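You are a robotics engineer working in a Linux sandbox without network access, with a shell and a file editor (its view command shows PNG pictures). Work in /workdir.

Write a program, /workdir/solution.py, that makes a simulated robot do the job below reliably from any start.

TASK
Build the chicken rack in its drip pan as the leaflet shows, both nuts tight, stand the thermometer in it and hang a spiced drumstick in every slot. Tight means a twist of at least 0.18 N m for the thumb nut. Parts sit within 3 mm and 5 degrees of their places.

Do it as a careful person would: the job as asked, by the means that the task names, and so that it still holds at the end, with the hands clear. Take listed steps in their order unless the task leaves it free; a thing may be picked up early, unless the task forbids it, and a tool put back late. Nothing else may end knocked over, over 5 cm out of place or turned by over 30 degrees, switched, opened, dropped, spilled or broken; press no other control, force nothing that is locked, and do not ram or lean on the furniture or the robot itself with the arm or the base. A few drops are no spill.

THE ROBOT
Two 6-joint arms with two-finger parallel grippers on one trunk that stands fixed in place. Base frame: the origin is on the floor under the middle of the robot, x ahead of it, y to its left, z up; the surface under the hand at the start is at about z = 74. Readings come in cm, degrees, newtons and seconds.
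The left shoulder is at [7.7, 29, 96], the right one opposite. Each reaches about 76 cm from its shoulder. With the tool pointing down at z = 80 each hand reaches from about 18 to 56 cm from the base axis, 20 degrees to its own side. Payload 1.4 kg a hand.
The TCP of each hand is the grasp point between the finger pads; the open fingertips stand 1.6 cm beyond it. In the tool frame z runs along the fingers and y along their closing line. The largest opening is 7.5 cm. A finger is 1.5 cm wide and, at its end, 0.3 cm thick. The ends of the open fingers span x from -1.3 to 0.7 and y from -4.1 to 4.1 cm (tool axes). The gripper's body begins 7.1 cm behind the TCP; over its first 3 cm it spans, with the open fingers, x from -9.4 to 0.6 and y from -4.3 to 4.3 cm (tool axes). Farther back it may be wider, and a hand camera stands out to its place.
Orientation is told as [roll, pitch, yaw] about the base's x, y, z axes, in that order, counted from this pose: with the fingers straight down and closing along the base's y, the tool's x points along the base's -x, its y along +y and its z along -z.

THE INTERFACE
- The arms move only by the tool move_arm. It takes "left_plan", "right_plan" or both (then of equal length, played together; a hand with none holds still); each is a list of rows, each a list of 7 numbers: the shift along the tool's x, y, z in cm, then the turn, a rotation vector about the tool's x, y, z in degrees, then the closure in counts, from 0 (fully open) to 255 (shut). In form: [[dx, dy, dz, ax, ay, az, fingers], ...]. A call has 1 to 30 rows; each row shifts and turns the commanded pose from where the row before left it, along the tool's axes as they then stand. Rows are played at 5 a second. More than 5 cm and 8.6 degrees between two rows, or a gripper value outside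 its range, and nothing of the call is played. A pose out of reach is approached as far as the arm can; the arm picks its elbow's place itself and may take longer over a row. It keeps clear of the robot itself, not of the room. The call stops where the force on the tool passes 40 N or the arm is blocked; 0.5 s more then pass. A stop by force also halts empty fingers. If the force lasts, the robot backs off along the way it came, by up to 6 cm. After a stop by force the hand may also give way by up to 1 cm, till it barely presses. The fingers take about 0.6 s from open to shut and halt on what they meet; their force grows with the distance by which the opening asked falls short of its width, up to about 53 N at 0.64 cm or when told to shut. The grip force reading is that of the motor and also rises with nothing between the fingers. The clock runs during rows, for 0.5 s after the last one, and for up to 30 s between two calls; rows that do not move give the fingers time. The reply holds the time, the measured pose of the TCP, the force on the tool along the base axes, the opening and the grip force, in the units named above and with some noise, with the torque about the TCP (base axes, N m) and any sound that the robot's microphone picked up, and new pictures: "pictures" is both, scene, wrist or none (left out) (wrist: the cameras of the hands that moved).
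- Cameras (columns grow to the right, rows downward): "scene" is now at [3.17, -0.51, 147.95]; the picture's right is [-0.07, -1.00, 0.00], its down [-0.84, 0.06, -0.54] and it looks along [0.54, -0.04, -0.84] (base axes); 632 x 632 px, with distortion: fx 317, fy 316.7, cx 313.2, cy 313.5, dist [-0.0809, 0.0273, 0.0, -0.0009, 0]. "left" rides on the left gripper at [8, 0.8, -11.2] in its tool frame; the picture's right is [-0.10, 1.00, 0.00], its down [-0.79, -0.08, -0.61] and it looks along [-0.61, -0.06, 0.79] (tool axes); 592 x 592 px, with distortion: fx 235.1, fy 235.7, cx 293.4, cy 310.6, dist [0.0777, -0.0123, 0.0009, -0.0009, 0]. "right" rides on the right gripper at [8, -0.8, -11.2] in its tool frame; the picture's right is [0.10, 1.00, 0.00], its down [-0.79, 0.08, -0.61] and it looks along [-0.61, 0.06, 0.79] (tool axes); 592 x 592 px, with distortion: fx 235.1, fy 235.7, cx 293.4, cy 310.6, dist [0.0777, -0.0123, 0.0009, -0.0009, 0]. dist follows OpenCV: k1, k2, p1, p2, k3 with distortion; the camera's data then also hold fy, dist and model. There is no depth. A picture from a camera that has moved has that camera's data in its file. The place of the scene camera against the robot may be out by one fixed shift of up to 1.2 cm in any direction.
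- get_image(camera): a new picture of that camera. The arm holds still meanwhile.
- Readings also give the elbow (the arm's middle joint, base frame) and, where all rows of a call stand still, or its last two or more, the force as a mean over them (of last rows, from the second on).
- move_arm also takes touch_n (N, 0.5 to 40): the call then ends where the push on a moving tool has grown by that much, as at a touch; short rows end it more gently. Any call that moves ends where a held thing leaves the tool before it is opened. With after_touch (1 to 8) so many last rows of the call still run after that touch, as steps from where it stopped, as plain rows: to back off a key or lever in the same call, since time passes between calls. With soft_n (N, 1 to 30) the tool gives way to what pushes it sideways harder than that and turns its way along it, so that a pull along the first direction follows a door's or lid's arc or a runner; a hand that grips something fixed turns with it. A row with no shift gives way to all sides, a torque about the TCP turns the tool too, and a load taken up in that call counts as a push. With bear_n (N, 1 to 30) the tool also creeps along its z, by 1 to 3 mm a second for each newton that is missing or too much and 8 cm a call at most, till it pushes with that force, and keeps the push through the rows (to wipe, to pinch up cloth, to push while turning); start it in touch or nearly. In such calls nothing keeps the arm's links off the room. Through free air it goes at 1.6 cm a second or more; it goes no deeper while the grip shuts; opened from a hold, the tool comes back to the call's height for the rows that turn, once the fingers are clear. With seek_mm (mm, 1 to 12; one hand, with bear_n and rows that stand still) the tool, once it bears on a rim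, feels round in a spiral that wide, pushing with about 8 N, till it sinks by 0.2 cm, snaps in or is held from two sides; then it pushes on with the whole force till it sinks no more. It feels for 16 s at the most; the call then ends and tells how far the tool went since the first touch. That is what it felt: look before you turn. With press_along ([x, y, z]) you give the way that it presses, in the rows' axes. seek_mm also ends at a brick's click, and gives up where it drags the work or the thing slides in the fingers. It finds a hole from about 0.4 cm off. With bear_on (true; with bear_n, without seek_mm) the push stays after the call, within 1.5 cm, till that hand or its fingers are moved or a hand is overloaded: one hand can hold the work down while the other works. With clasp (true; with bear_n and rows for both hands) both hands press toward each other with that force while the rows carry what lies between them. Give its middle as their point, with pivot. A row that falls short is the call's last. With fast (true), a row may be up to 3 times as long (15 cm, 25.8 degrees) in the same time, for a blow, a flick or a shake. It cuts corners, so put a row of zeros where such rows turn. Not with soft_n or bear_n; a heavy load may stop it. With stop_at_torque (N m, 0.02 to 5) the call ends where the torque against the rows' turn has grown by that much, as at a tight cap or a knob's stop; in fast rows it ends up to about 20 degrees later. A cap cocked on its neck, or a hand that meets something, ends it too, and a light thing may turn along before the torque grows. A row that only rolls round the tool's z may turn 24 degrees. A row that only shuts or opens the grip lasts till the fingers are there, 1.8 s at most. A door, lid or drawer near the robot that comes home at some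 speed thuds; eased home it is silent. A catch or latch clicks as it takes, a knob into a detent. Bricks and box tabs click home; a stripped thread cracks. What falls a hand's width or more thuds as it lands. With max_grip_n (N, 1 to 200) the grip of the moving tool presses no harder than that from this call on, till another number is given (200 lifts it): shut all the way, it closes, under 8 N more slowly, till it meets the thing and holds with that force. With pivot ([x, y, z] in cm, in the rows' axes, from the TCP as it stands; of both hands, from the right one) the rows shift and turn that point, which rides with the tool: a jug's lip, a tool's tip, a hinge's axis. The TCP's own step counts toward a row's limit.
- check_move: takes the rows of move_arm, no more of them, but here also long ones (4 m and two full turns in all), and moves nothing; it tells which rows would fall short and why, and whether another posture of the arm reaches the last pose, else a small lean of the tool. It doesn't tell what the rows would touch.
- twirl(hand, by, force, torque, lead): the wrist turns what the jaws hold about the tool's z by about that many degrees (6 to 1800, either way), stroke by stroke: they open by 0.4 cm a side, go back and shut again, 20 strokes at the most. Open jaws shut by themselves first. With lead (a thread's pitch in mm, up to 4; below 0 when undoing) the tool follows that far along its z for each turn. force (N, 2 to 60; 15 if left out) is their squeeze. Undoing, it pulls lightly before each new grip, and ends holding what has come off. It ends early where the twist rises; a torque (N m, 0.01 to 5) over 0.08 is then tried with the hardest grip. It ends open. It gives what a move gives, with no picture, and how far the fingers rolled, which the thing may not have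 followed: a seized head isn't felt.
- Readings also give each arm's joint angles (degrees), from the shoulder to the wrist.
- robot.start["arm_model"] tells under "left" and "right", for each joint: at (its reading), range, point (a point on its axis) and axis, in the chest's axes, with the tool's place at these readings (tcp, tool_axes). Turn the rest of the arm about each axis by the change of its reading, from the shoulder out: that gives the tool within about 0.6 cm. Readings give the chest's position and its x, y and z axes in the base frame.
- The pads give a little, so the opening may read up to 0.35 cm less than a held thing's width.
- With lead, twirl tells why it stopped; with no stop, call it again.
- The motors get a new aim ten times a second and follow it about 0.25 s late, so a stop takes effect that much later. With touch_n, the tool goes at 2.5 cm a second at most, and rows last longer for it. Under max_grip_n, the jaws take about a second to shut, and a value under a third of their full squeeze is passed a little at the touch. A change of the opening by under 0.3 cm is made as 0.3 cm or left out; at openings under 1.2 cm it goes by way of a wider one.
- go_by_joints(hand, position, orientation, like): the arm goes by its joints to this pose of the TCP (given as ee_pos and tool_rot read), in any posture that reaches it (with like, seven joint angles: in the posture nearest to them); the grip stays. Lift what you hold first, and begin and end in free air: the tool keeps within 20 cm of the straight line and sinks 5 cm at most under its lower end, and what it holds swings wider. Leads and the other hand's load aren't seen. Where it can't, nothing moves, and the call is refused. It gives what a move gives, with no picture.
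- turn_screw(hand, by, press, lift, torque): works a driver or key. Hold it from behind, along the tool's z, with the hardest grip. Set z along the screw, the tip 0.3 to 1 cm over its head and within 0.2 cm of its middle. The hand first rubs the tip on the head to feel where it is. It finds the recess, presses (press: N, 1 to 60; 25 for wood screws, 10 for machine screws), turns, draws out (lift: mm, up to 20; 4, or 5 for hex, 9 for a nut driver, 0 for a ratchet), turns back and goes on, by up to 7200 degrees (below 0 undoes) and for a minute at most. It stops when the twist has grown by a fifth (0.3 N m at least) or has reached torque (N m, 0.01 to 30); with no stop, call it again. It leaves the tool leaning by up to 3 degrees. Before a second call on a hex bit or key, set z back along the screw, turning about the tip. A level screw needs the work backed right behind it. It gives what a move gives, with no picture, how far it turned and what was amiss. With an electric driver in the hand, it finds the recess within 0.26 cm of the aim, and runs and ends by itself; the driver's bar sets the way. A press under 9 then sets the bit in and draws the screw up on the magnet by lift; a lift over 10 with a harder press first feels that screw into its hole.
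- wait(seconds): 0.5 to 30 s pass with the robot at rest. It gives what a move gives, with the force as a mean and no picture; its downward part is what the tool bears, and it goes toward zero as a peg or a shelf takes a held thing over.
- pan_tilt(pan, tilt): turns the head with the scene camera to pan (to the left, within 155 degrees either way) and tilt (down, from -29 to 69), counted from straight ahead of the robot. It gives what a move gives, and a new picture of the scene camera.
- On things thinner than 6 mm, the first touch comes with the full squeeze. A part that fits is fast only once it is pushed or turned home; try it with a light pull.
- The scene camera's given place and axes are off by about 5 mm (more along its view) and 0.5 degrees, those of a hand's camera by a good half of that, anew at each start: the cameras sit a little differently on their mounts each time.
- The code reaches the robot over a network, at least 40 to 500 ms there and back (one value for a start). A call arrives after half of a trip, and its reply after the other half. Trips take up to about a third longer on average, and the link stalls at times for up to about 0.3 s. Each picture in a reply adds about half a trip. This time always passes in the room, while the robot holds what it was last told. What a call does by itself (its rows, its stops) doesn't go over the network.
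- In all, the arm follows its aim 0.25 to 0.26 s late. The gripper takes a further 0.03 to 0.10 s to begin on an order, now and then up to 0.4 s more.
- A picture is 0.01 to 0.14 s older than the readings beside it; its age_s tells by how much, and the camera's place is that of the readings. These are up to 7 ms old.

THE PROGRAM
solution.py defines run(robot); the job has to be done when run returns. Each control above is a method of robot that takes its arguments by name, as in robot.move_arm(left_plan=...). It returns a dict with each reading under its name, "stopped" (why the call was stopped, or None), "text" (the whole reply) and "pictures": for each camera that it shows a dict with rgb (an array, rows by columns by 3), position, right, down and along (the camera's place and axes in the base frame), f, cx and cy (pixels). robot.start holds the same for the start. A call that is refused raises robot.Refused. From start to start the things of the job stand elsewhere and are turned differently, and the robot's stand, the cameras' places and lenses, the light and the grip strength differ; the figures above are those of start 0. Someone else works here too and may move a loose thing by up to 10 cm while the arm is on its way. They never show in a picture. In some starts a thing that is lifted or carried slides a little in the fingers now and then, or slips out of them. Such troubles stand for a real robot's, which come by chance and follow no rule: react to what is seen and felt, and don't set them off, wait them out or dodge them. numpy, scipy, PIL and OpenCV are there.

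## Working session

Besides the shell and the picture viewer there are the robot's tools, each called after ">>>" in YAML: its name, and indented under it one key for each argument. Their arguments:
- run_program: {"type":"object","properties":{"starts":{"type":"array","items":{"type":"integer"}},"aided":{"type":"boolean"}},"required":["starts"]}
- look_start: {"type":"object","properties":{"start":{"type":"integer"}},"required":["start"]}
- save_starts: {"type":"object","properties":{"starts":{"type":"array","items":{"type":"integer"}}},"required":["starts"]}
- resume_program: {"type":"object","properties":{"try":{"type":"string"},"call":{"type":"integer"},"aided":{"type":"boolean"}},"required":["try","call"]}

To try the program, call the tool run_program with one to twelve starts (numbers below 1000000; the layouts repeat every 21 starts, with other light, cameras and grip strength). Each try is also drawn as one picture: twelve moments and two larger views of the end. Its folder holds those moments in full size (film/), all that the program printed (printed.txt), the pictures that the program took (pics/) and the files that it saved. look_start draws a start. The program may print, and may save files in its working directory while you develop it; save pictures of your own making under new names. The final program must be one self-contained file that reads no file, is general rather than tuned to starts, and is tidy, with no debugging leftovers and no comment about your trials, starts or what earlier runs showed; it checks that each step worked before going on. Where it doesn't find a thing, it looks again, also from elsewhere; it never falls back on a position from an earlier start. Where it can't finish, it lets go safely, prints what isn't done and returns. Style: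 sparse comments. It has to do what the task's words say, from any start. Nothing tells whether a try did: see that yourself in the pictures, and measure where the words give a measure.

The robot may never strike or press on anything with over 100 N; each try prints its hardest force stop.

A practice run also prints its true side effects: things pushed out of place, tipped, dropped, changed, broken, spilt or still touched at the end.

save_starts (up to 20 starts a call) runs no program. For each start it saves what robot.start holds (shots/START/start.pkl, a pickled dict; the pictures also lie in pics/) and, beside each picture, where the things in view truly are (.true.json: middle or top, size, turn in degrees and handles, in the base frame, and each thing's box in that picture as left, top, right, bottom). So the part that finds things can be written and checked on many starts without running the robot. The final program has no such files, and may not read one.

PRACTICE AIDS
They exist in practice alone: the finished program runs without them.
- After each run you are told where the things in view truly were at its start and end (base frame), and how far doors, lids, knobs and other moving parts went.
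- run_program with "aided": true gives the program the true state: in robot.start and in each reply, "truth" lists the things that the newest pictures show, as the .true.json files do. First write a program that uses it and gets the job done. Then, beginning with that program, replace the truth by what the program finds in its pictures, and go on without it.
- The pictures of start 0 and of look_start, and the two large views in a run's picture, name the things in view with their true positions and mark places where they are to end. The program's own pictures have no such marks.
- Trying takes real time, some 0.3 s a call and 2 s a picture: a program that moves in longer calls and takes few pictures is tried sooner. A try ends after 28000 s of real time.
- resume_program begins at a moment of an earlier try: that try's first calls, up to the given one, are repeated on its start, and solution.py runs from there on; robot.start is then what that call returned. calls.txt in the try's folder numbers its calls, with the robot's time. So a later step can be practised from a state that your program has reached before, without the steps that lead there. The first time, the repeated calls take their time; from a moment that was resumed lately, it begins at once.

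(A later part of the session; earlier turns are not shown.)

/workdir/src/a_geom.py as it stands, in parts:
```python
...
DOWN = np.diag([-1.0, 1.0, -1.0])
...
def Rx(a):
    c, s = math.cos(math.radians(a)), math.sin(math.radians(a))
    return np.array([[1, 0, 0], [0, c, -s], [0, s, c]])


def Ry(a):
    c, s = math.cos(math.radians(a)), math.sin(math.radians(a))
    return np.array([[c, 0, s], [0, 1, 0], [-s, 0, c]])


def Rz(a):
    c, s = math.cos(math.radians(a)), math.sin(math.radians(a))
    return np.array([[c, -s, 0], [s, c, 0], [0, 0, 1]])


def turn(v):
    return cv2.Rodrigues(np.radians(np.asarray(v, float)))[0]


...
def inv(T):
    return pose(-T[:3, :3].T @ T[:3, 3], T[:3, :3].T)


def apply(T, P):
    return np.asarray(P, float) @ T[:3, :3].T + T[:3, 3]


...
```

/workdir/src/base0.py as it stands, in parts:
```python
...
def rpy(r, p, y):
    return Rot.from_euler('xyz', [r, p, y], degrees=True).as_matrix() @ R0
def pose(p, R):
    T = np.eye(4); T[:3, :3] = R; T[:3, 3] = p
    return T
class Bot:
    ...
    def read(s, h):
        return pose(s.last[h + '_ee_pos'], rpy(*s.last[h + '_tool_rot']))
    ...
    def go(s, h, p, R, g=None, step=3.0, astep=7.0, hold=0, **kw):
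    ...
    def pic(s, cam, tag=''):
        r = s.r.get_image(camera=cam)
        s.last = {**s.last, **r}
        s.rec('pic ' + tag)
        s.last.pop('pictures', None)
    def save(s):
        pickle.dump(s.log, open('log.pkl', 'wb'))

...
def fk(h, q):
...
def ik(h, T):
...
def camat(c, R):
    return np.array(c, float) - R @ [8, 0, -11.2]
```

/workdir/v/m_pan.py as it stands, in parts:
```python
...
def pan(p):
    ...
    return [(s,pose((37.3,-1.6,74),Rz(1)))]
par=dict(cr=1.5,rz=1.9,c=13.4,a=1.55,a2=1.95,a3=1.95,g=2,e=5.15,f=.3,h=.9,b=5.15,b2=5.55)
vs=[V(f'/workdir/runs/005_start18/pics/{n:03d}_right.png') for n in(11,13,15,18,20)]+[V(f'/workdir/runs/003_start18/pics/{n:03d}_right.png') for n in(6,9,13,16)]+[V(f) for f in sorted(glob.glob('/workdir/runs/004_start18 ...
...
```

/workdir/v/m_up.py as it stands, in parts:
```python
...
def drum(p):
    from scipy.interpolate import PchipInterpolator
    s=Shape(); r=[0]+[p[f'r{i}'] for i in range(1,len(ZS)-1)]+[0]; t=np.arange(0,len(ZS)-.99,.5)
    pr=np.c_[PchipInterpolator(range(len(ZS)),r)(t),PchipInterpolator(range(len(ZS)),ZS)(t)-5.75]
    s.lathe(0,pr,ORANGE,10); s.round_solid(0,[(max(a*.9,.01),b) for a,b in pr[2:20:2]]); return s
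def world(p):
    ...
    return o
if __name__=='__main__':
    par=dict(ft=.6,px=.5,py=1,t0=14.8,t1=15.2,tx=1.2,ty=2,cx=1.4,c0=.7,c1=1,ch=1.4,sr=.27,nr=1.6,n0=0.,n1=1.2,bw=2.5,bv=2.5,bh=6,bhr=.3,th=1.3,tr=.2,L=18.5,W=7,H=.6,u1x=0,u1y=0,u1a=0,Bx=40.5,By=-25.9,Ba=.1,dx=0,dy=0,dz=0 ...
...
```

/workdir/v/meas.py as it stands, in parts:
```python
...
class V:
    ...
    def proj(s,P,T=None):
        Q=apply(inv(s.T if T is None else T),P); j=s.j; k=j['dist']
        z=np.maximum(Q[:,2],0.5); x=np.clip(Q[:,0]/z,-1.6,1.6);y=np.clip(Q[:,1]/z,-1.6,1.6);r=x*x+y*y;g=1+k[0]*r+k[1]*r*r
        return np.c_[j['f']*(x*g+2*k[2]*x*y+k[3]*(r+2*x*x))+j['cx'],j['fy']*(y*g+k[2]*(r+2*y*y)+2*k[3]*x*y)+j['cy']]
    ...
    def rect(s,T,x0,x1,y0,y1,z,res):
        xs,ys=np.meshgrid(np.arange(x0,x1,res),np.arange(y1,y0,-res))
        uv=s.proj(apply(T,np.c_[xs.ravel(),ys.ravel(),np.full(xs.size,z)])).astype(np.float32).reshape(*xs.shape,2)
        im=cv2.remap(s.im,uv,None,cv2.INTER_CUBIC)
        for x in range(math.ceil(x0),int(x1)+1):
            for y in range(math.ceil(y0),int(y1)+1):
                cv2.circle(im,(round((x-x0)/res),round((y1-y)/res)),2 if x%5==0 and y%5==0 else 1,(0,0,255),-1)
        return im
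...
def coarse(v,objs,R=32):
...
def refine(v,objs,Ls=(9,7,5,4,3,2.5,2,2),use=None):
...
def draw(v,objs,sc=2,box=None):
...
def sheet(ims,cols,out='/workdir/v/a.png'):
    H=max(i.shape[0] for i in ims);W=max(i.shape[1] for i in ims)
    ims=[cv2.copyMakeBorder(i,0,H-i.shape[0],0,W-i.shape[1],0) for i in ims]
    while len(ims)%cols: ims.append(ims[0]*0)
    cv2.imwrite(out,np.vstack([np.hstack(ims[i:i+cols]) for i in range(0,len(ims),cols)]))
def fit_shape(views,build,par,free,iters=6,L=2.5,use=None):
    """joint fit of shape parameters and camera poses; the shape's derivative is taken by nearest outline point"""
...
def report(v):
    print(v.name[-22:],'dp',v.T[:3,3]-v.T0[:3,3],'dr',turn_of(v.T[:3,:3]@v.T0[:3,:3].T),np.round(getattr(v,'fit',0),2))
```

View /workdir/v/a.png

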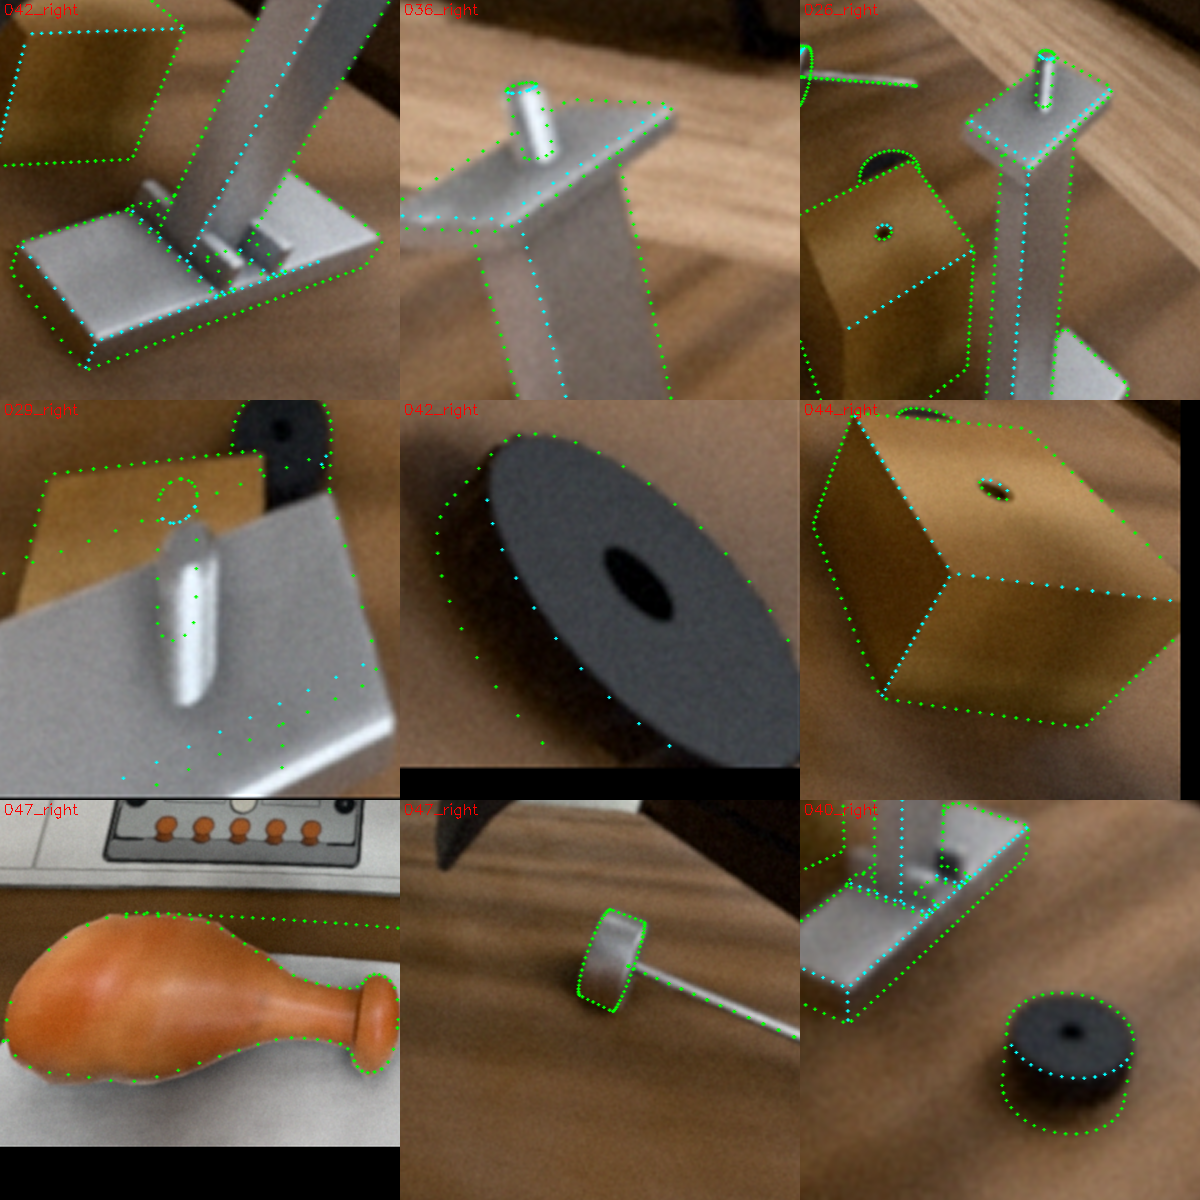

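```bash
cd /workdir/v; cat > m_up2.py <<'E'
from m_up import *
par,Ts=pickle.load(open('up.pkl','rb'))
vs=[V(f'/workdir/runs/005_start18/pics/{n:03d}_right.png') for n in(24,26,29,31,33,36,40,42,44,47)]
for v in vs: v.T=pose(v.T[:3,3]+[.2,.2,0],turn([.9,1,-.6])@v.T[:3,:3])
par.update(L=17.5,ft=1.1,ch=2.1,c0=.7,c1=1.1,py=1.1,px=.5,t0=14.6,t1=15,tx=1.1,sr=.25,tr=.17,n0=.8,th=1.2)
use=lambda o:np.isin(o[:,10],(0,4,8,10,18,6,14))|np.isin(o[:,10],(2,5,12,16))&(o[:,9]>=0)
for v in vs: refine(v,world(par),use=use)
fr=[k for k in par if k[0]!='r' and k not in('tr','n0')]
fit_shape(vs,world,par,fr,3,3,use);fit_shape(vs,world,par,fr,4,2,use)
sheet([draw(vs[i],world(par),400,b) for i,b in((7,(139,210,40)),(5,(280,110,40)),(5,(270,220,40)),(2,(341,61,62)),(1,(272,200,40)),(6,(140,230,50)))],3)
E
python3 m_up2.py | tail -1
cd ..; cat src/base0.py > solution.py; cat >> solution.py <<'E'
def run(robot):
    b = Bot(robot)
    np.set_printoptions(precision=2, suppress=True, linewidth=200)
    b.go('left', (25, 48, 100), rpy(0, 0, 0))
    h = 'right'
    rec = []
    import io, contextlib
    def goq(q, hold=0):
        T = fk(h, q)
        with contextlib.redirect_stdout(io.StringIO()):
            b.go(h, T[:3, 3], T[:3, :3], hold=hold)
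        rec.append((q.copy(), ik(h, b.read(h)), b.last['right_force'], b.last['right_ft_torque'], b.last['time']))
    for p, o in [((42, -5, 86), (0, -25, 10)), ((30, -5, 88), (0, 0, 0))]:
        b.go(h, p, rpy(*o), hold=2)
        q = ik(h, b.cmd[h])
        for i in range(3): goq(q, 3)
        for sgn, n in ((1, 10), (-1, 20), (1, 20), (-1, 10)):
            for i in range(n):
                q = q + sgn * np.array([.08, .08, .1, .3, .3, .3])
                goq(q)
                if i % 5 == 4: b.pic(h)
        for j in (0, 3, 4, 5):
            for sgn in (1, -1):
                goq(q + sgn * 10 * np.eye(6)[j]); goq(q, 1); b.pic(h)
    pickle.dump(rec, open('rec.pkl', 'wb'))
    b.save()
E
```

```text
{'ft': (1.122, 0.018), 'px': (0.473, 0.007), 'py': (1.09, 0.01), 't0': (14.692, 0.012), 't1': (14.799, 0.011), 'tx': (1.09, 0.006), 'ty': (1.983, 0.009), 'cx': (1.366, 0.008), 'c0': (0.68, 0.013), 'c1': (1.069, 0.012), 'ch': (2.238, 0.02), 'sr': (0.247, 0.006), 'nr': (1.504, 0.01), 'n1': (1.69, 0.022), 'bw': (2.49, 0.007), 'bv': (2.518, 0.008), 'bh': (5.479, 0.017), 'bhr': (0.324, 0.019), 'th': (1.178, 0.036), 'L': (17.462, 0.044), 'W': (6.995, 0.01), 'H': (0.673, 0.027), 'u1x': (0.059, 0.016), 'u1y': (-0.041, 0.019), 'u1a': (-0.04, 0.019), 'Bx': (40.375, 0.044), 'By': (-25.634, 0.016), 'Ba': (0.099, 0.005), 'dx': (0.026, 0.015), 'dy': (0.043, 0.013), 'dz': (0.005, 0.019), 'ba': (0.014, 0.014), 'nx': (35.503, 0.015), 'ny': (-40.266, 0.016), 'bx': (50.004, 0.013), 'by': (-40.962, 0.012)}
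```

View /workdir/v/a.png

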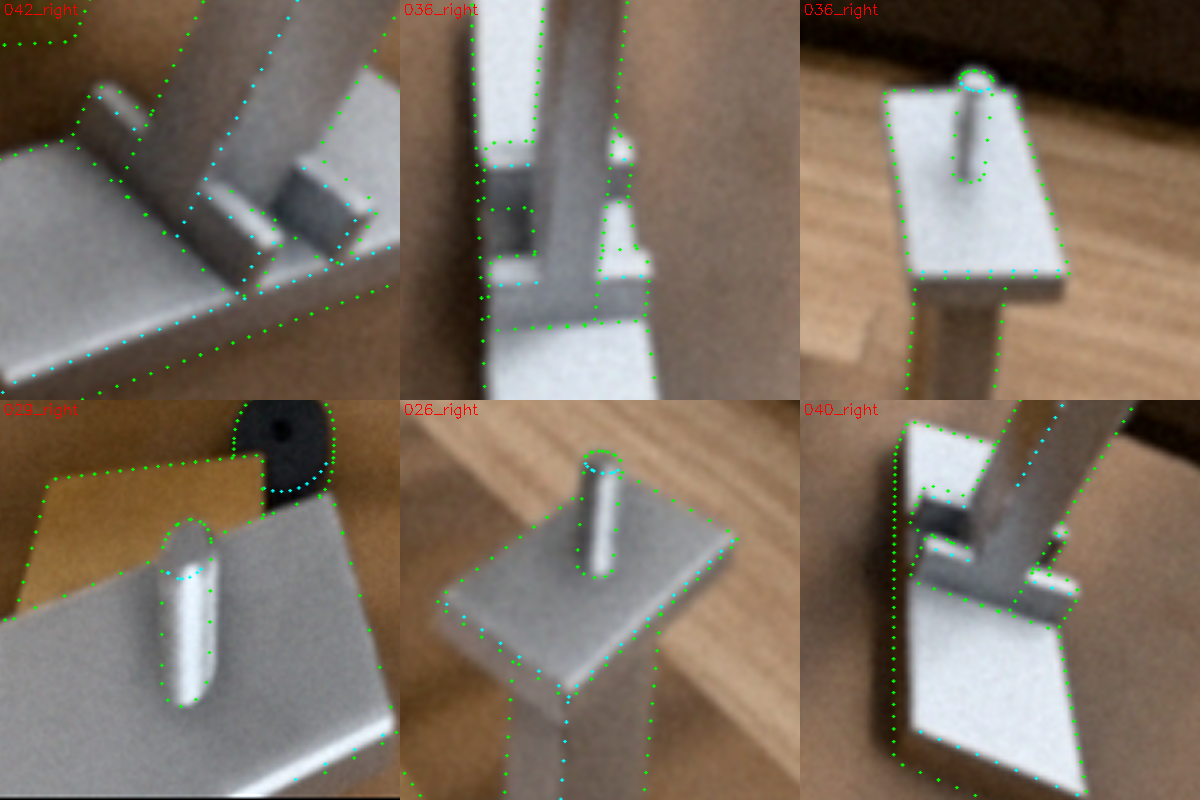

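>>> run_program:
  starts: [8]
  aided: true

```text
start 8: the program ran to its end; ended at 162 s after 201 calls; force stops 0; side effects: none; picture: runs/006_start8/film.png
truly, at the start (base frame, cm): drip pan middle [42.4, -2.9, 75.0], turned -89.0 degrees; rack upright middle [26.4, -38.2, 82.2], turned -60.0 degrees; rack upright middle [35.8, -42.4, 82.2], turned -91.0 degrees; cross brace middle [36.3, 43.1, 74.6], turned -86.0 degrees; slotted rail middle [49.3, 32.5, 75.0], turned -93.0 degrees; oven thermometer middle [50.7, -49.3, 75.8], turned 116.0 degrees; spiced drumstick middle [27.9, 14.7, 76.5], turned -179.0 degrees; spiced drumstick middle [34.9, 14.8, 76.5], turned -179.0 degrees; spiced drumstick middle [41.9, 14.9, 76.5], turned -179.0 degrees; spiced drumstick middle [48.9, 15.1, 76.5], turned -179.0 degrees; spiced drumstick middle [55.9, 15.2, 76.5], turned -179.0 degrees; spiced drumstick middle [24.0, -22.3, 76.5], turned 1.0 degrees; spiced drumstick middle [31.0, -22.1, 76.5], turned 1.0 degrees; spiced drumstick middle [38.0, -21.9, 76.5], turned 1.0 degrees; spiced drumstick middle [45.0, -21.7, 76.5], turned 1.0 degrees; spiced drumstick middle [52.0, -21.6, 76.5], turned 1.0 degrees
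truly, at the end (base frame, cm): drip pan middle [42.4, -2.9, 75.0], turned -89.0 degrees; rack upright middle [26.4, -38.2, 82.2], turned -60.0 degrees; rack upright middle [35.8, -42.4, 82.2], turned -91.0 degrees; cross brace middle [36.3, 43.1, 74.6], turned -86.0 degrees; slotted rail middle [49.3, 32.5, 75.0], turned -93.0 degrees; oven thermometer middle [50.7, -49.3, 75.8], turned 116.0 degrees; spiced drumstick middle [27.9, 14.7, 76.5], turned -179.0 degrees; spiced drumstick middle [34.9, 14.8, 76.5], turned -179.0 degrees; spiced drumstick middle [41.9, 14.9, 76.5], turned -179.0 degrees; spiced drumstick middle [48.9, 15.1, 76.5], turned -179.0 degrees; spiced drumstick middle [55.9, 15.2, 76.5], turned -179.0 degrees; spiced drumstick middle [24.0, -22.3, 76.5], turned 1.0 degrees; spiced drumstick middle [31.0, -22.1, 76.5], turned 1.0 degrees; spiced drumstick middle [38.0, -21.9, 76.5], turned 1.0 degrees; spiced drumstick middle [45.0, -21.7, 76.5], turned 1.0 degrees; spiced drumstick middle [52.0, -21.6, 76.5], turned 1.0 degrees
left cmd [ 25.  48. 100.] err [ 0.02 -0.25 -0.18] [0.8 0.  1.5] F [-1.5, -0.6, -1.5] q [-37.0, 4.6, 0.0, 95.7, 79.3, 90.6, -35.5] None
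right cmd [42. -5. 86.] err [-0.67 -0.4   0.18] [-0.2  0.9  0.7] F [-1.8, -1.1, 0.4] q [36.5, 27.9, 0.0, 97.6, 32.7, 100.2, 23.8] None
right cmd [30. -5. 88.] err [-0.04 -0.55 -1.03] [-1.6  0.7  0.2] F [-0.2, -0.9, 0.0] q [41.1, 27.8, 0.0, 95.4, 58.3, 90.7, 40.9] None
```

```bash
cd /workdir/v
cat > hyst.py <<'E'
from m_pan import *
E
sed -i 's/^par=dict/if __name__!="__main__": raise SystemExit\npar=dict/' m_pan.py
cat > hyst.py <<'E'
from meas import *
from m_up import drum
exec(open('m_pan.py').read().split('if __name__')[0])
R=pickle.load(open('../runs/006_start8/rec.pkl','rb'))
q0=R[0][0]
for i in list(range(0,63,3))+list(range(64,79,2)):
    r=R[i]; print(i,r[0]-q0,'meas-cmd',r[1]-r[0],r[2])
print()
for i in (91,111,131): r=R[i]; print(i,'meas-cmd',r[1]-r[0],r[2])
par,_=pickle.load(open('up.pkl','rb')); d=drum(par)
p=pan(dict(cr=1.15,rz=1.9,c=13.42,a=1.47,a2=1.82,a3=1.8,g=1.47,e=5.42,f=.32,h=1,b=5.08,b2=5.44))[0][0]
L=pickle.load(open('../runs/006_start8/log.pkl','rb'))
objs=[(p,pose((42.4,-2.9,74),Rz(1)))]+[(d,pose(t['centre'],Rz(t['yaw'])@Rx(96))) for t in L[0]['truth'] if 'drum' in t['name']]
for f in sorted(glob.glob('../runs/006_start8/pics/*right.png'))[1:]:
    v=V(f); coarse(v,objs[:1]); refine(v,objs,use=lambda o:(o[:,9]>=0)&(o[:,10]!=3)); report(v)
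E
python3 hyst.py
```

```text
0 [0. 0. 0. 0. 0. 0.] meas-cmd [-0.11 -1.13  1.08  0.77 -0.64 -0.52] [-1.2, -1.0, -1.1]
3 [0.08 0.08 0.1  0.3  0.3  0.3 ] meas-cmd [-0.14 -1.18  0.9   0.46 -0.8  -0.6 ] [-2.2, -1.9, 0.1]
6 [0.32 0.32 0.4  1.2  1.2  1.2 ] meas-cmd [-0.34 -0.99  0.47 -0.18 -0.54 -0.53] [-1.2, -0.8, -0.9]
9 [0.56 0.56 0.7  2.1  2.1  2.1 ] meas-cmd [-0.42 -1.16  0.25 -0.61 -0.65 -0.71] [-1.0, -0.5, -0.6]
12 [0.8 0.8 1.  3.  3.  3. ] meas-cmd [-0.4  -0.96 -0.18 -0.51 -0.58 -0.56] [-0.3, -0.4, 0.2]
15 [0.56 0.56 0.7  2.1  2.1  2.1 ] meas-cmd [-0.12 -0.73  0.25  0.39  0.29  0.41] [-1.2, -0.4, -0.3]
18 [0.32 0.32 0.4  1.2  1.2  1.2 ] meas-cmd [ 0.07 -0.5   0.47  0.95  0.84  0.98] [-1.0, 0.4, 0.0]
21 [0.08 0.08 0.1  0.3  0.3  0.3 ] meas-cmd [ 0.11 -0.27  0.77  0.87  0.5   0.68] [0.0, -0.6, -0.2]
24 [-0.16 -0.16 -0.2  -0.6  -0.6  -0.6 ] meas-cmd [ 0.3  -0.06  0.85  0.72  0.59  0.74] [-1.0, -1.4, 0.6]
27 [-0.4 -0.4 -0.5 -1.5 -1.5 -1.5] meas-cmd [0.47 0.19 0.5  0.92 0.73 0.88] [-0.6, -0.3, 0.8]
30 [-0.64 -0.64 -0.8  -2.4  -2.4  -2.4 ] meas-cmd [0.58 0.36 0.78 0.7  0.86 0.99] [-0.9, 0.7, -1.0]
33 [-0.72 -0.72 -0.9  -2.7  -2.7  -2.7 ] meas-cmd [0.49 0.45 0.61 0.52 0.39 0.56] [0.1, 0.2, -0.3]
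36 [-0.48 -0.48 -0.6  -1.8  -1.8  -1.8 ] meas-cmd [ 0.26  0.24  0.22 -0.27 -0.38 -0.24] [0.1, 0.4, -0.1]
39 [-0.24 -0.24 -0.3  -0.9  -0.9  -0.9 ] meas-cmd [ 0.05 -0.04  0.1  -0.7  -0.6  -0.74] [-0.1, -0.7, -1.0]
42 [ 0.  0.  0. -0.  0.  0.] meas-cmd [-0.06 -0.21 -0.26 -0.96 -0.72 -0.96] [0.8, 0.4, 0.0]
45 [0.24 0.24 0.3  0.9  0.9  0.9 ] meas-cmd [-0.17 -0.42 -0.4  -0.62 -0.65 -0.84] [-0.2, -0.8, 0.6]
48 [0.48 0.48 0.6  1.8  1.8  1.8 ] meas-cmd [-0.32 -0.56 -0.78 -0.67 -0.69 -0.85] [-0.8, -1.0, 0.3]
51 [0.72 0.72 0.9  2.7  2.7  2.7 ] meas-cmd [-0.49 -0.81 -0.91 -0.69 -0.69 -0.75] [0.2, 0.4, 0.7]
54 [0.64 0.64 0.8  2.4  2.4  2.4 ] meas-cmd [-0.26 -0.69 -0.31  0.07 -0.02 -0.11] [-0.3, -0.5, -0.2]
57 [0.4 0.4 0.5 1.5 1.5 1.5] meas-cmd [-0.06 -0.44 -0.01  0.71  0.65  0.71] [-0.5, -0.3, -0.8]
60 [0.16 0.16 0.2  0.6  0.6  0.6 ] meas-cmd [-0.05 -0.23  0.4   0.67  0.32  0.57] [-0.5, -0.6, -0.1]
64 [ 0.  0.  0. -0.  0.  0.] meas-cmd [ 0.07 -0.03  0.43  0.15  0.2   0.53] [-0.9, 0.3, 0.1]
66 [ 0.  0.  0. -0.  0.  0.] meas-cmd [-0.15 -0.08  0.48  0.05  0.23  0.49] [-1.1, 0.4, 0.0]
68 [ 0.  0.  0. -0.  0.  0.] meas-cmd [-0.08  0.01  0.29  1.61  0.23  0.56] [-0.4, -0.2, 0.3]
70 [ 0.  0.  0. -0.  0.  0.] meas-cmd [-0.14 -0.06  0.37 -1.1   0.23  0.44] [-0.2, 0.5, 0.2]
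72 [ 0.  0.  0. -0.  0.  0.] meas-cmd [-0.03 -0.07  0.31 -0.21  0.8   0.53] [-0.4, -0.6, -0.9]
74 [ 0.  0.  0. -0.  0.  0.] meas-cmd [-0.12 -0.06  0.41 -0.4  -1.07  0.43] [-0.5, 0.3, 0.0]
76 [ 0.  0.  0. -0.  0.  0.] meas-cmd [-0.14 -0.05  0.31 -0.28 -0.5   1.14] [-0.3, -1.2, -0.3]
78 [ 0.  0.  0. -0.  0.  0.] meas-cmd [-0.04 -0.05  0.23 -0.22 -0.31 -0.86] [0.0, -0.3, 0.2]

91 meas-cmd [-0.5   0.47 -0.41 -0.75 -0.57 -0.67] [0.4, 0.4, 0.7]
111 meas-cmd [0.45 1.61 0.81 0.79 0.56 0.59] [-0.6, 0.7, -0.5]
131 meas-cmd [-0.42 -0.23 -0.09 -1.07 -0.59 -0.68] [0.9, 0.3, 0.5]
rt8/pics/013_right.png dp [-0.33 -0.2  -1.  ] dr [-3.57 -0.33  1.01] [  0.41 574.  ]
rt8/pics/020_right.png dp [-0.03 -0.94  0.41] dr [-0.11  2.22  0.65] [  0.79 612.  ]
rt8/pics/027_right.png dp [-0.09 -0.9   0.4 ] dr [-0.25  2.31  0.54] [  0.79 619.  ]
rt8/pics/034_right.png dp [-0.17 -0.81  0.34] dr [-0.32  2.32  0.69] [  0.81 582.  ]
rt8/pics/041_right.png dp [-0.2  -0.83  0.32] dr [-0.39  2.33  0.86] [  0.81 544.  ]
rt8/pics/047_right.png dp [-0.17 -0.82  0.3 ] dr [-0.45  2.35  0.9 ] [  0.86 518.  ]
rt8/pics/054_right.png dp [-0.15 -0.87  0.26] dr [-0.26  2.35  1.07] [  0.84 519.  ]
rt8/pics/061_right.png dp [-0.09 -0.89  0.32] dr [-0.34  2.27  0.93] [  0.81 538.  ]
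rt8/pics/068_right.png dp [-0.11 -0.92  0.37] dr [-0.3   2.24  0.63] [  0.8 560. ]
rt8/pics/075_right.png dp [-0.04 -0.99  0.39] dr [-0.05  2.24  0.63] [  0.82 611.  ]
rt8/pics/082_right.png dp [-0.09 -0.91  0.38] dr [-0.24  2.29  0.51] [  0.81 615.  ]
rt8/pics/088_right.png dp [-0.14 -0.84  0.38] dr [-0.39  2.31  0.63] [  0.81 577.  ]
rt8/pics/092_right.png dp [-0.15 -0.83  0.34] dr [-0.34  2.31  0.8 ] [  0.8 569. ]
rt8/pics/095_right.png dp [-0.1  -0.91  0.36] dr [-0.28  2.3   0.53] [  0.82 564.  ]
rt8/pics/099_right.png dp [-0.09 -0.95  0.35] dr [-0.27  2.38  0.52] [  0.8 586. ]
rt8/pics/102_right.png dp [-0.08 -0.92  0.3 ] dr [-0.2   2.2   0.62] [  0.81 539.  ]
rt8/pics/106_right.png dp [-0.09 -0.96  0.31] dr [-0.45  2.25  0.46] [  0.81 552.  ]
rt8/pics/109_right.png dp [-0.07 -0.9   0.33] dr [-0.16  2.38  0.66] [  0.83 551.  ]
rt8/pics/112_right.png dp [-0.12 -0.87  0.35] dr [-0.24  2.33  0.47] [  0.81 547.  ]
rt8/pics/116_right.png dp [-0.09 -0.98  0.34] dr [-0.38  2.3   0.78] [  0.83 552.  ]
rt8/pics/128_right.png dp [ 0.2  -0.57  0.53] dr [ 0.09  1.78 -0.15] [  0.88 602.  ]
rt8/pics/135_right.png dp [ 0.22 -0.57  0.57] dr [ 0.2   1.71 -0.19] [  0.88 583.  ]
rt8/pics/141_right.png dp [ 0.17 -0.54  0.55] dr [-0.13  1.72 -0.29] [  0.89 583.  ]
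rt8/pics/148_right.png dp [ 0.16 -0.57  0.59] dr [-0.24  2.01 -0.16] [  0.89 599.  ]
rt8/pics/155_right.png dp [ 0.05 -0.51  0.57] dr [-0.38  2.03  0.04] [  0.9 595. ]
rt8/pics/162_right.png dp [ 0.01 -0.56  0.54] dr [-0.36  1.91  0.13] [  0.9 620. ]
rt8/pics/168_right.png dp [ 0.08 -0.61  0.56] dr [-0.01  1.8   0.23] [  0.91 634.  ]
rt8/pics/175_right.png dp [ 0.24 -0.61  0.57] dr [ 0.03  1.92 -0.05] [  0.9 658. ]
rt8/pics/182_right.png dp [ 0.25 -0.61  0.62] dr [ 0.13  1.89 -0.11] [  0.89 646.  ]
rt8/pics/188_right.png dp [ 0.23 -0.56  0.63] dr [ 0.14  1.77 -0.21] [  0.88 589.  ]
rt8/pics/195_right.png dp [ 0.17 -0.54  0.6 ] dr [-0.1   1.75 -0.27] [  0.9 590. ]
rt8/pics/201_right.png dp [ 0.15 -0.57  0.6 ] dr [-0.21  1.97 -0.07] [  0.89 604.  ]
rt8/pics/205_right.png dp [ 0.07 -0.52  0.6 ] dr [-0.09  1.94  0.13] [  0.89 602.  ]
rt8/pics/208_right.png dp [ 0.2  -0.6   0.59] dr [-0.15  1.88 -0.2 ] [  0.88 628.  ]
rt8/pics/211_right.png dp [ 0.22 -0.59  0.66] dr [-0.24  2.1  -0.23] [  0.9 621. ]
rt8/pics/215_right.png dp [ 0.22 -0.66  0.54] dr [ 0.03  1.8  -0.11] [  0.89 672.  ]
rt8/pics/218_right.png dp [ 0.22 -0.6   0.53] dr [-0.17  1.69 -0.17] [  0.88 665.  ]
rt8/pics/221_right.png dp [ 0.25 -0.59  0.6 ] dr [ 0.1   2.07 -0.17] [  0.88 620.  ]
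rt8/pics/225_right.png dp [ 0.2  -0.55  0.6 ] dr [-0.01  1.88 -0.36] [  0.9 627. ]
rt8/pics/228_right.png dp [ 0.24 -0.66  0.6 ] dr [-0.09  1.93  0.04] [  0.91 633.  ]
```

```bash
cd /workdir
cat src/base0.py > solution.py; cat >> solution.py <<'E'
def run(robot):
    b = Bot(robot)
    b.go('left', (25, 48, 100), rpy(0, 0, 0))
    r = robot.pan_tilt(pan=-15, tilt=45); print(r['pictures']['scene']['position'])
    h = 'right'
    b.go(h, (40, -15, 105), rpy(0, -40, 10))
    for q, g in [((35, -15, 100, 0, 110, 90), 0), ((35, -15, 100, 0, 110, 90), 255), ((35, -15, 100, 0, 110, 0), 255), ((35, -15, 100, 0, 110, 0), 0), ((35, -15, 100, 0, 110, -90), 0),
                 ((20, -25, 105, -25, 150, -100), 0), ((20, -25, 105, -25, 150, 60), 255), ((20, -25, 105, -25, 150, -30), 255), ((20, -25, 105, -25, 150, -30), 0)]:
        T = fk(h, np.array(q, float))
        b.go(h, T[:3, 3], T[:3, :3], g=g, hold=4)
        b.pic('scene'); print(b.last['right_width'])
    b.go(h, (40, -15, 105), rpy(0, -40, 10))
    b.go(h, (56, -3, 90), rpy(0, -40, 20))
    b.go(h, (50, -3, 82), rpy(0, -10, 0))
    for g in (0, 60, 120, 180, 220, 255):
        b.go(h, (50, -3, 82), rpy(0, -10, 0), g=g, hold=4); b.pic(h); print(g, b.last['right_width'], b.last['right_grasp_force'])
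    b.save()
E
```

```text
(no output)
```

>>> run_program:
  starts: [10]
  aided: true

```text
start 10: the program ran to its end; ended at 60 s after 36 calls; force stops 0; side effects: none; picture: runs/007_start10/film.png
truly, at the start (base frame, cm): drip pan middle [56.2, -2.6, 75.0], turned -86.0 degrees; rack upright middle [43.1, -46.0, 82.2], turned -79.0 degrees; rack upright middle [57.2, -46.1, 82.2], turned -81.0 degrees; cross brace middle [51.0, 46.0, 74.6], turned -98.0 degrees; slotted rail middle [54.0, 35.0, 75.0], turned -94.0 degrees; oven thermometer middle [75.2, -35.5, 75.8], turned 24.0 degrees; spiced drumstick middle [42.1, 18.8, 76.5], turned 178.0 degrees; spiced drumstick middle [49.1, 18.6, 76.5], turned 178.0 degrees; spiced drumstick middle [56.1, 18.4, 76.5], turned 178.0 degrees; spiced drumstick middle [63.1, 18.2, 76.5], turned 178.0 degrees; spiced drumstick middle [70.1, 18.1, 76.5], turned 178.0 degrees; spiced drumstick middle [40.9, -22.0, 76.5], turned 0.0 degrees; spiced drumstick middle [47.9, -22.0, 76.5], turned 0.0 degrees; spiced drumstick middle [54.9, -22.0, 76.5], turned 0.0 degrees; spiced drumstick middle [61.9, -22.0, 76.5], turned 0.0 degrees; spiced drumstick middle [68.9, -22.0, 76.5], turned 0.0 degrees
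truly, at the end (base frame, cm): drip pan middle [56.2, -2.6, 75.0], turned -86.0 degrees; rack upright middle [43.1, -46.0, 82.2], turned -79.0 degrees; rack upright middle [57.2, -46.1, 82.2], turned -81.0 degrees; cross brace middle [51.0, 46.0, 74.6], turned -98.0 degrees; slotted rail middle [54.0, 35.0, 75.0], turned -94.0 degrees; oven thermometer middle [75.2, -35.5, 75.8], turned 24.0 degrees; spiced drumstick middle [42.1, 18.8, 76.5], turned 178.0 degrees; spiced drumstick middle [49.1, 18.6, 76.5], turned 178.0 degrees; spiced drumstick middle [56.1, 18.4, 76.5], turned 178.0 degrees; spiced drumstick middle [63.1, 18.2, 76.5], turned 178.0 degrees; spiced drumstick middle [70.1, 18.1, 76.5], turned 178.0 degrees; spiced drumstick middle [40.9, -22.0, 76.5], turned 0.0 degrees; spiced drumstick middle [47.9, -22.0, 76.5], turned 0.0 degrees; spiced drumstick middle [54.9, -22.0, 76.5], turned 0.0 degrees; spiced drumstick middle [61.9, -22.0, 76.5], turned 0.0 degrees; spiced drumstick middle [68.9, -22.0, 76.5], turned 0.0 degrees
1.0, 109.6, 89.5] None
7.5
right cmd [ 42.53  -6.33 131.76] err [-0.1  -0.14 -0.51] [-1.   0.7 -0. ] F [-0.1, -0.7, -1.4] q [34.9, -15.4, 0.0, 100.5, 0.9, 109.8, 89.5] None
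0.0
right cmd [ 43.99 -10.35 127.24] err [-0.24 -0.13  0.42] [0.7 0.1 0.3] F [0.2, 0.5, 0.4] q [34.8, -15.3, 0.0, 99.2, 1.1, 109.5, 0.7] None
0.0
right cmd [ 43.99 -10.35 127.24] err [-0.24 -0.09  0.48] [ 0.7 -0.1  0.2] F [-0.5, 0.4, 1.2] q [34.9, -15.3, 0.0, 99.3, 0.7, 109.8, 0.6] None
7.5
right cmd [ 44.82 -14.82 131.49] err [ 0.21  0.17 -0.25] [ 0.2  0.8 -0.3] F [1.2, 1.2, 1.0] q [35.2, -14.3, 0.0, 99.2, 0.8, 110.6, -89.4] None
7.5
right cmd [ 33.56 -37.62 137.58] err [ 0.73  0.56 -0.58] [-0.6  1.5  1.1] F [-0.1, -1.3, -1.1] q [20.5, -24.6, 0.0, 105.6, -24.0, 149.4, -99.5] None
7.5
right cmd [ 39.19 -31.24 139.2 ] err [-0.27 -0.25  0.28] [ 0.3  0.5 -0.7] F [0.3, 1.0, 1.0] q [20.1, -25.1, 0.0, 103.8, -23.3, 150.9, 59.9] None
0.0
right cmd [ 37.08 -35.2  134.9 ] err [-0.43 -0.24  0.39] [ 1.1 -0.9 -0.4] F [-0.1, -0.3, 0.1] q [19.9, -25.3, 0.0, 104.2, -24.4, 150.6, -29.2] None
0.0
right cmd [ 37.08 -35.2  134.9 ] err [-0.42 -0.21  0.37] [ 1.1 -0.8 -0.4] F [0.0, -0.6, 1.7] q [19.9, -25.3, 0.0, 104.2, -24.4, 150.6, -29.1] None
7.5
right cmd [ 40. -15. 105.] err [-0.04 -0.44 -0.53] [-1.3 -0.7 -1.3] F [-0.8, -0.4, -1.6] q [27.5, -3.8, 0.0, 99.8, 45.2, 103.1, 13.7] None
right cmd [56. -3. 90.] err [-0.64 -1.04 -0.02] [-0.7  0.9 -1.4] F [-2.4, -1.1, 0.0] q [29.1, 41.4, 0.0, 72.3, 27.9, 96.8, 8.0] None
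right cmd [50. -3. 82.] err [ 1.24 -0.01  0.42] [ 0.4 -3.   1.1] F [-2.4, -1.2, 0.0] q [30.4, 67.7, 0.0, 34.1, 66.6, 96.0, 28.8] None
right cmd [50. -3. 82.] err [ 0.48 -0.28  0.46] [-0.2 -1.  -0. ] F [-2.7, -2.0, 0.2] q [30.4, 68.1, 0.0, 33.2, 69.3, 95.8, 30.0] None
0 7.5 0.1
right cmd [50. -3. 82.] err [ 0.47 -0.27  0.47] [-0.2 -1.  -0. ] F [-3.6, -0.9, -0.6] q [30.4, 68.1, 0.0, 33.2, 69.3, 95.8, 30.0] None
60 5.7 0.1
right cmd [50. -3. 82.] err [ 0.47 -0.25  0.47] [-0.2 -1.  -0. ] F [-1.7, -0.9, -0.3] q [30.5, 68.1, 0.0, 33.2, 69.3, 95.7, 30.0] None
120 4.0 0.1
right cmd [50. -3. 82.] err [ 0.47 -0.23  0.47] [-0.2 -1.  -0. ] F [-1.6, -2.3, 0.0] q [30.5, 68.1, 0.0, 33.1, 69.3, 95.7, 30.0] None
180 2.2 0.1
right cmd [50. -3. 82.] err [ 0.48 -0.22  0.46] [-0.2 -1.1 -0. ] F [-2.2, -1.5, -0.7] q [30.5, 68.1, 0.0, 33.1, 69.3, 95.7, 30.0] None
220 1.0 0.0
right cmd [50. -3. 82.] err [ 0.48 -0.2   0.46] [-0.2 -1.1  0.1] F [-3.0, -1.7, 0.1] q [30.5, 68.2, 0.0, 33.1, 69.3, 95.7, 30.0] None
255 0.0 45.3
```

```bash
cd /workdir/v; cat > m_grip.py <<'E'
from meas import *
L=[d for d in pickle.load(open('../runs/007_start10/log.pkl','rb')) if d['tag'].startswith('pic')]
fs=sorted(glob.glob('../runs/007_start10/pics/*scene.png'))[2:]+sorted(glob.glob('../runs/007_start10/pics/*right.png'))[1:]
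vs=[V(f) for f in fs]
for v,d in zip(vs,L):
    r,p,y=d['right_tool_rot']; v.tool=pose(d['right_ee_pos'],Rz(y)@Ry(p)@Rx(r)@DOWN); v.w=d['right_width']; v.q=np.delete(d['right_joint angles'],2)
if __name__=='__main__':
    for v in vs: v.im=(255*(v.im/255.)**.55).astype(np.uint8)
    ims=[]
    for i in (0,1,4):
        v=vs[i]; print(apply(inv(v.tool),v.T[:3,3]))
    for i in (0,1,3,5,6,8):
        v=vs[i]; c=v.proj(apply(v.tool,[[-1,0,-10]]))[0].astype(int); print(i,apply(inv(v.tool),v.T[:3,3]))
        ims.append(cv2.resize(cv2.getRectSubPix(v.im,(280,280),tuple(map(float,c))),(480,480),interpolation=cv2.INTER_CUBIC))
    sheet(ims,3)
E
python3 m_grip.py
```

```text
[ 14.21  20.67 -34.29]
[ 14.1   20.66 -34.47]
[-22.86 -20.22 -34.95]
0 [ 14.21  20.67 -34.29]
1 [ 14.1   20.66 -34.47]
3 [-24.34  19.07 -33.94]
5 [-12.9  -21.84 -40.26]
6 [ -3.72  22.47 -40.4 ]
8 [-27.02   1.34 -40.2 ]
```

View /workdir/v/a.png

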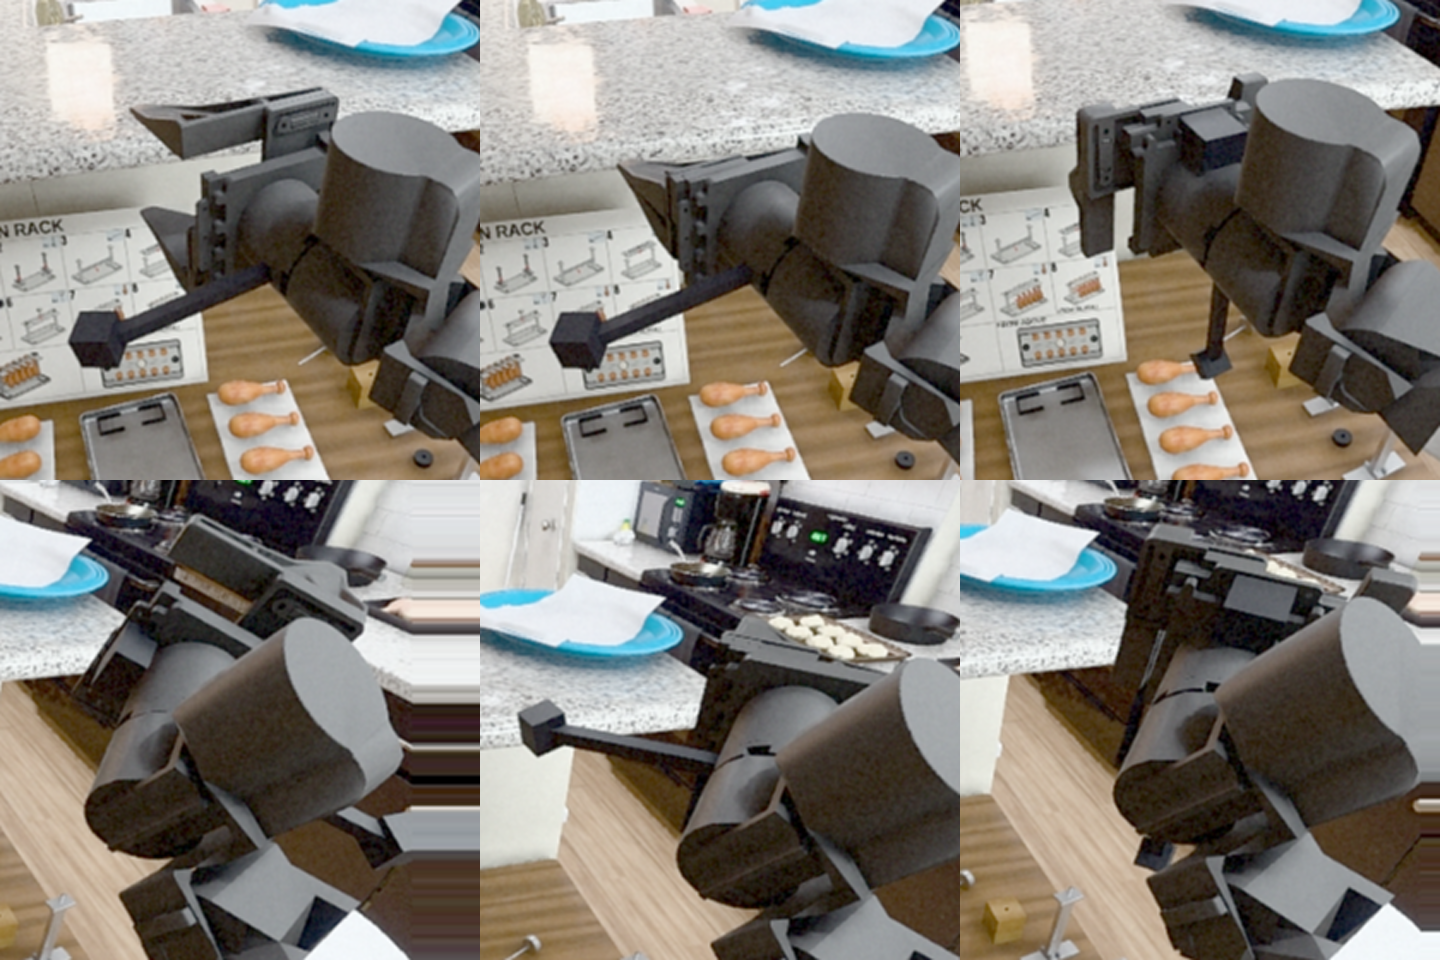

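```bash
cd /workdir; cat src/base0.py > solution.py; cat >> solution.py <<'E'
def run(robot):
    b = Bot(robot)
    import io, contextlib
    with contextlib.redirect_stdout(io.StringIO()):
        R = rpy(0, -50, -45); b.go('left', camat((29, 6, 93), R), R)
        h = 'right'
        b.go(h, (40, -20, 100), rpy(0, 0, 0))
        for p, y, g in [((44, -11, 84), 45, 0), ((44, -11, 84), 45, 255), ((44, -11, 84), 0, 0), ((44, -11, 84), -45, 0), ((44, -11, 84), -45, 255), ((44, -11, 92), -45, 0), ((44, -11, 92), 45, 0)]:
            b.go(h, p, rpy(0, 0, y), g=g, hold=4)
            b.pic('left')
    b.save()
E
```

```text
(no output)
```

>>> run_program:
  starts: [10]

```text
start 10: the program ran to its end; ended at 28 s after 16 calls; force stops 0; side effects: none; picture: runs/008_start10/film.png
truly, at the start (base frame, cm): drip pan middle [56.2, -2.6, 75.0], turned -86.0 degrees; rack upright middle [43.1, -46.0, 82.2], turned -79.0 degrees; rack upright middle [57.2, -46.1, 82.2], turned -81.0 degrees; cross brace middle [51.0, 46.0, 74.6], turned -98.0 degrees; slotted rail middle [54.0, 35.0, 75.0], turned -94.0 degrees; oven thermometer middle [75.2, -35.5, 75.8], turned 24.0 degrees; spiced drumstick middle [42.1, 18.8, 76.5], turned 178.0 degrees; spiced drumstick middle [49.1, 18.6, 76.5], turned 178.0 degrees; spiced drumstick middle [56.1, 18.4, 76.5], turned 178.0 degrees; spiced drumstick middle [63.1, 18.2, 76.5], turned 178.0 degrees; spiced drumstick middle [70.1, 18.1, 76.5], turned 178.0 degrees; spiced drumstick middle [40.9, -22.0, 76.5], turned 0.0 degrees; spiced drumstick middle [47.9, -22.0, 76.5], turned 0.0 degrees; spiced drumstick middle [54.9, -22.0, 76.5], turned 0.0 degrees; spiced drumstick middle [61.9, -22.0, 76.5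], turned 0.0 degrees; spiced drumstick middle [68.9, -22.0, 76.5], turned 0.0 degrees
truly, at the end (base frame, cm): drip pan middle [56.2, -2.6, 75.0], turned -86.0 degrees; rack upright middle [43.1, -46.0, 82.2], turned -79.0 degrees; rack upright middle [57.2, -46.1, 82.2], turned -81.0 degrees; cross brace middle [51.0, 46.0, 74.6], turned -98.0 degrees; slotted rail middle [54.0, 35.0, 75.0], turned -94.0 degrees; oven thermometer middle [75.2, -35.5, 75.8], turned 24.0 degrees; spiced drumstick middle [42.1, 18.8, 76.5], turned 178.0 degrees; spiced drumstick middle [56.1, 18.4, 76.5], turned 178.0 degrees; spiced drumstick middle [63.1, 18.2, 76.5], turned 178.0 degrees; spiced drumstick middle [70.1, 18.1, 76.5], turned 178.0 degrees; spiced drumstick middle [40.9, -22.0, 76.5], turned 0.0 degrees; spiced drumstick middle [47.9, -22.0, 76.5], turned 0.0 degrees; spiced drumstick middle [54.9, -22.0, 76.5], turned 0.0 degrees; spiced drumstick middle [61.9, -22.0, 76.5], turned 0.0 degrees; spiced drumstick middle [68.9, -22.0, 76.5], turned 0.0 degrees; thumb nut middle [39.5, -36.8, 74.9], turned 16.0 degrees
```

```bash
cd /workdir/v; cat > m_grip2.py <<'E'
from meas import *
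L=[d for d in pickle.load(open('../runs/008_start10/log.pkl','rb')) if d['tag'].startswith('pic')]
vs=[V(f) for f in sorted(glob.glob('../runs/008_start10/pics/*left.png'))[1:]]
for v,d in zip(vs,L):
    r,p,y=d['right_tool_rot']; v.tool=pose(d['right_ee_pos'],Rz(y)@Ry(p)@Rx(r)@DOWN); v.w=d['right_width']; v.q=np.delete(d['right_joint angles'],2)
if __name__=='__main__':
    import m_grip
    for v in vs+m_grip.vs: v.im=(255*(v.im/255.)**.55).astype(np.uint8)
    A=pose((0,0,0),np.c_[X,-Z,Y]); B=pose((0,0,0),np.c_[Y,-Z,-X])
    ims=[vs[1].rect(vs[1].tool@A,-11,11,-4,14,0,.04),vs[3].rect(vs[3].tool@B,-11,11,-4,14,0,.04),vs[4].rect(vs[4].tool@B,-11,11,-4,14,0,.04)]
    ims+=[cv2.resize(m_grip.vs[i].im[::-1,::-1][130:340,170:427],(550,450),interpolation=cv2.INTER_CUBIC) for i in (9,12,14)]
    sheet(ims,3)
E
python3 m_grip2.py
```

```text
(no output)
```

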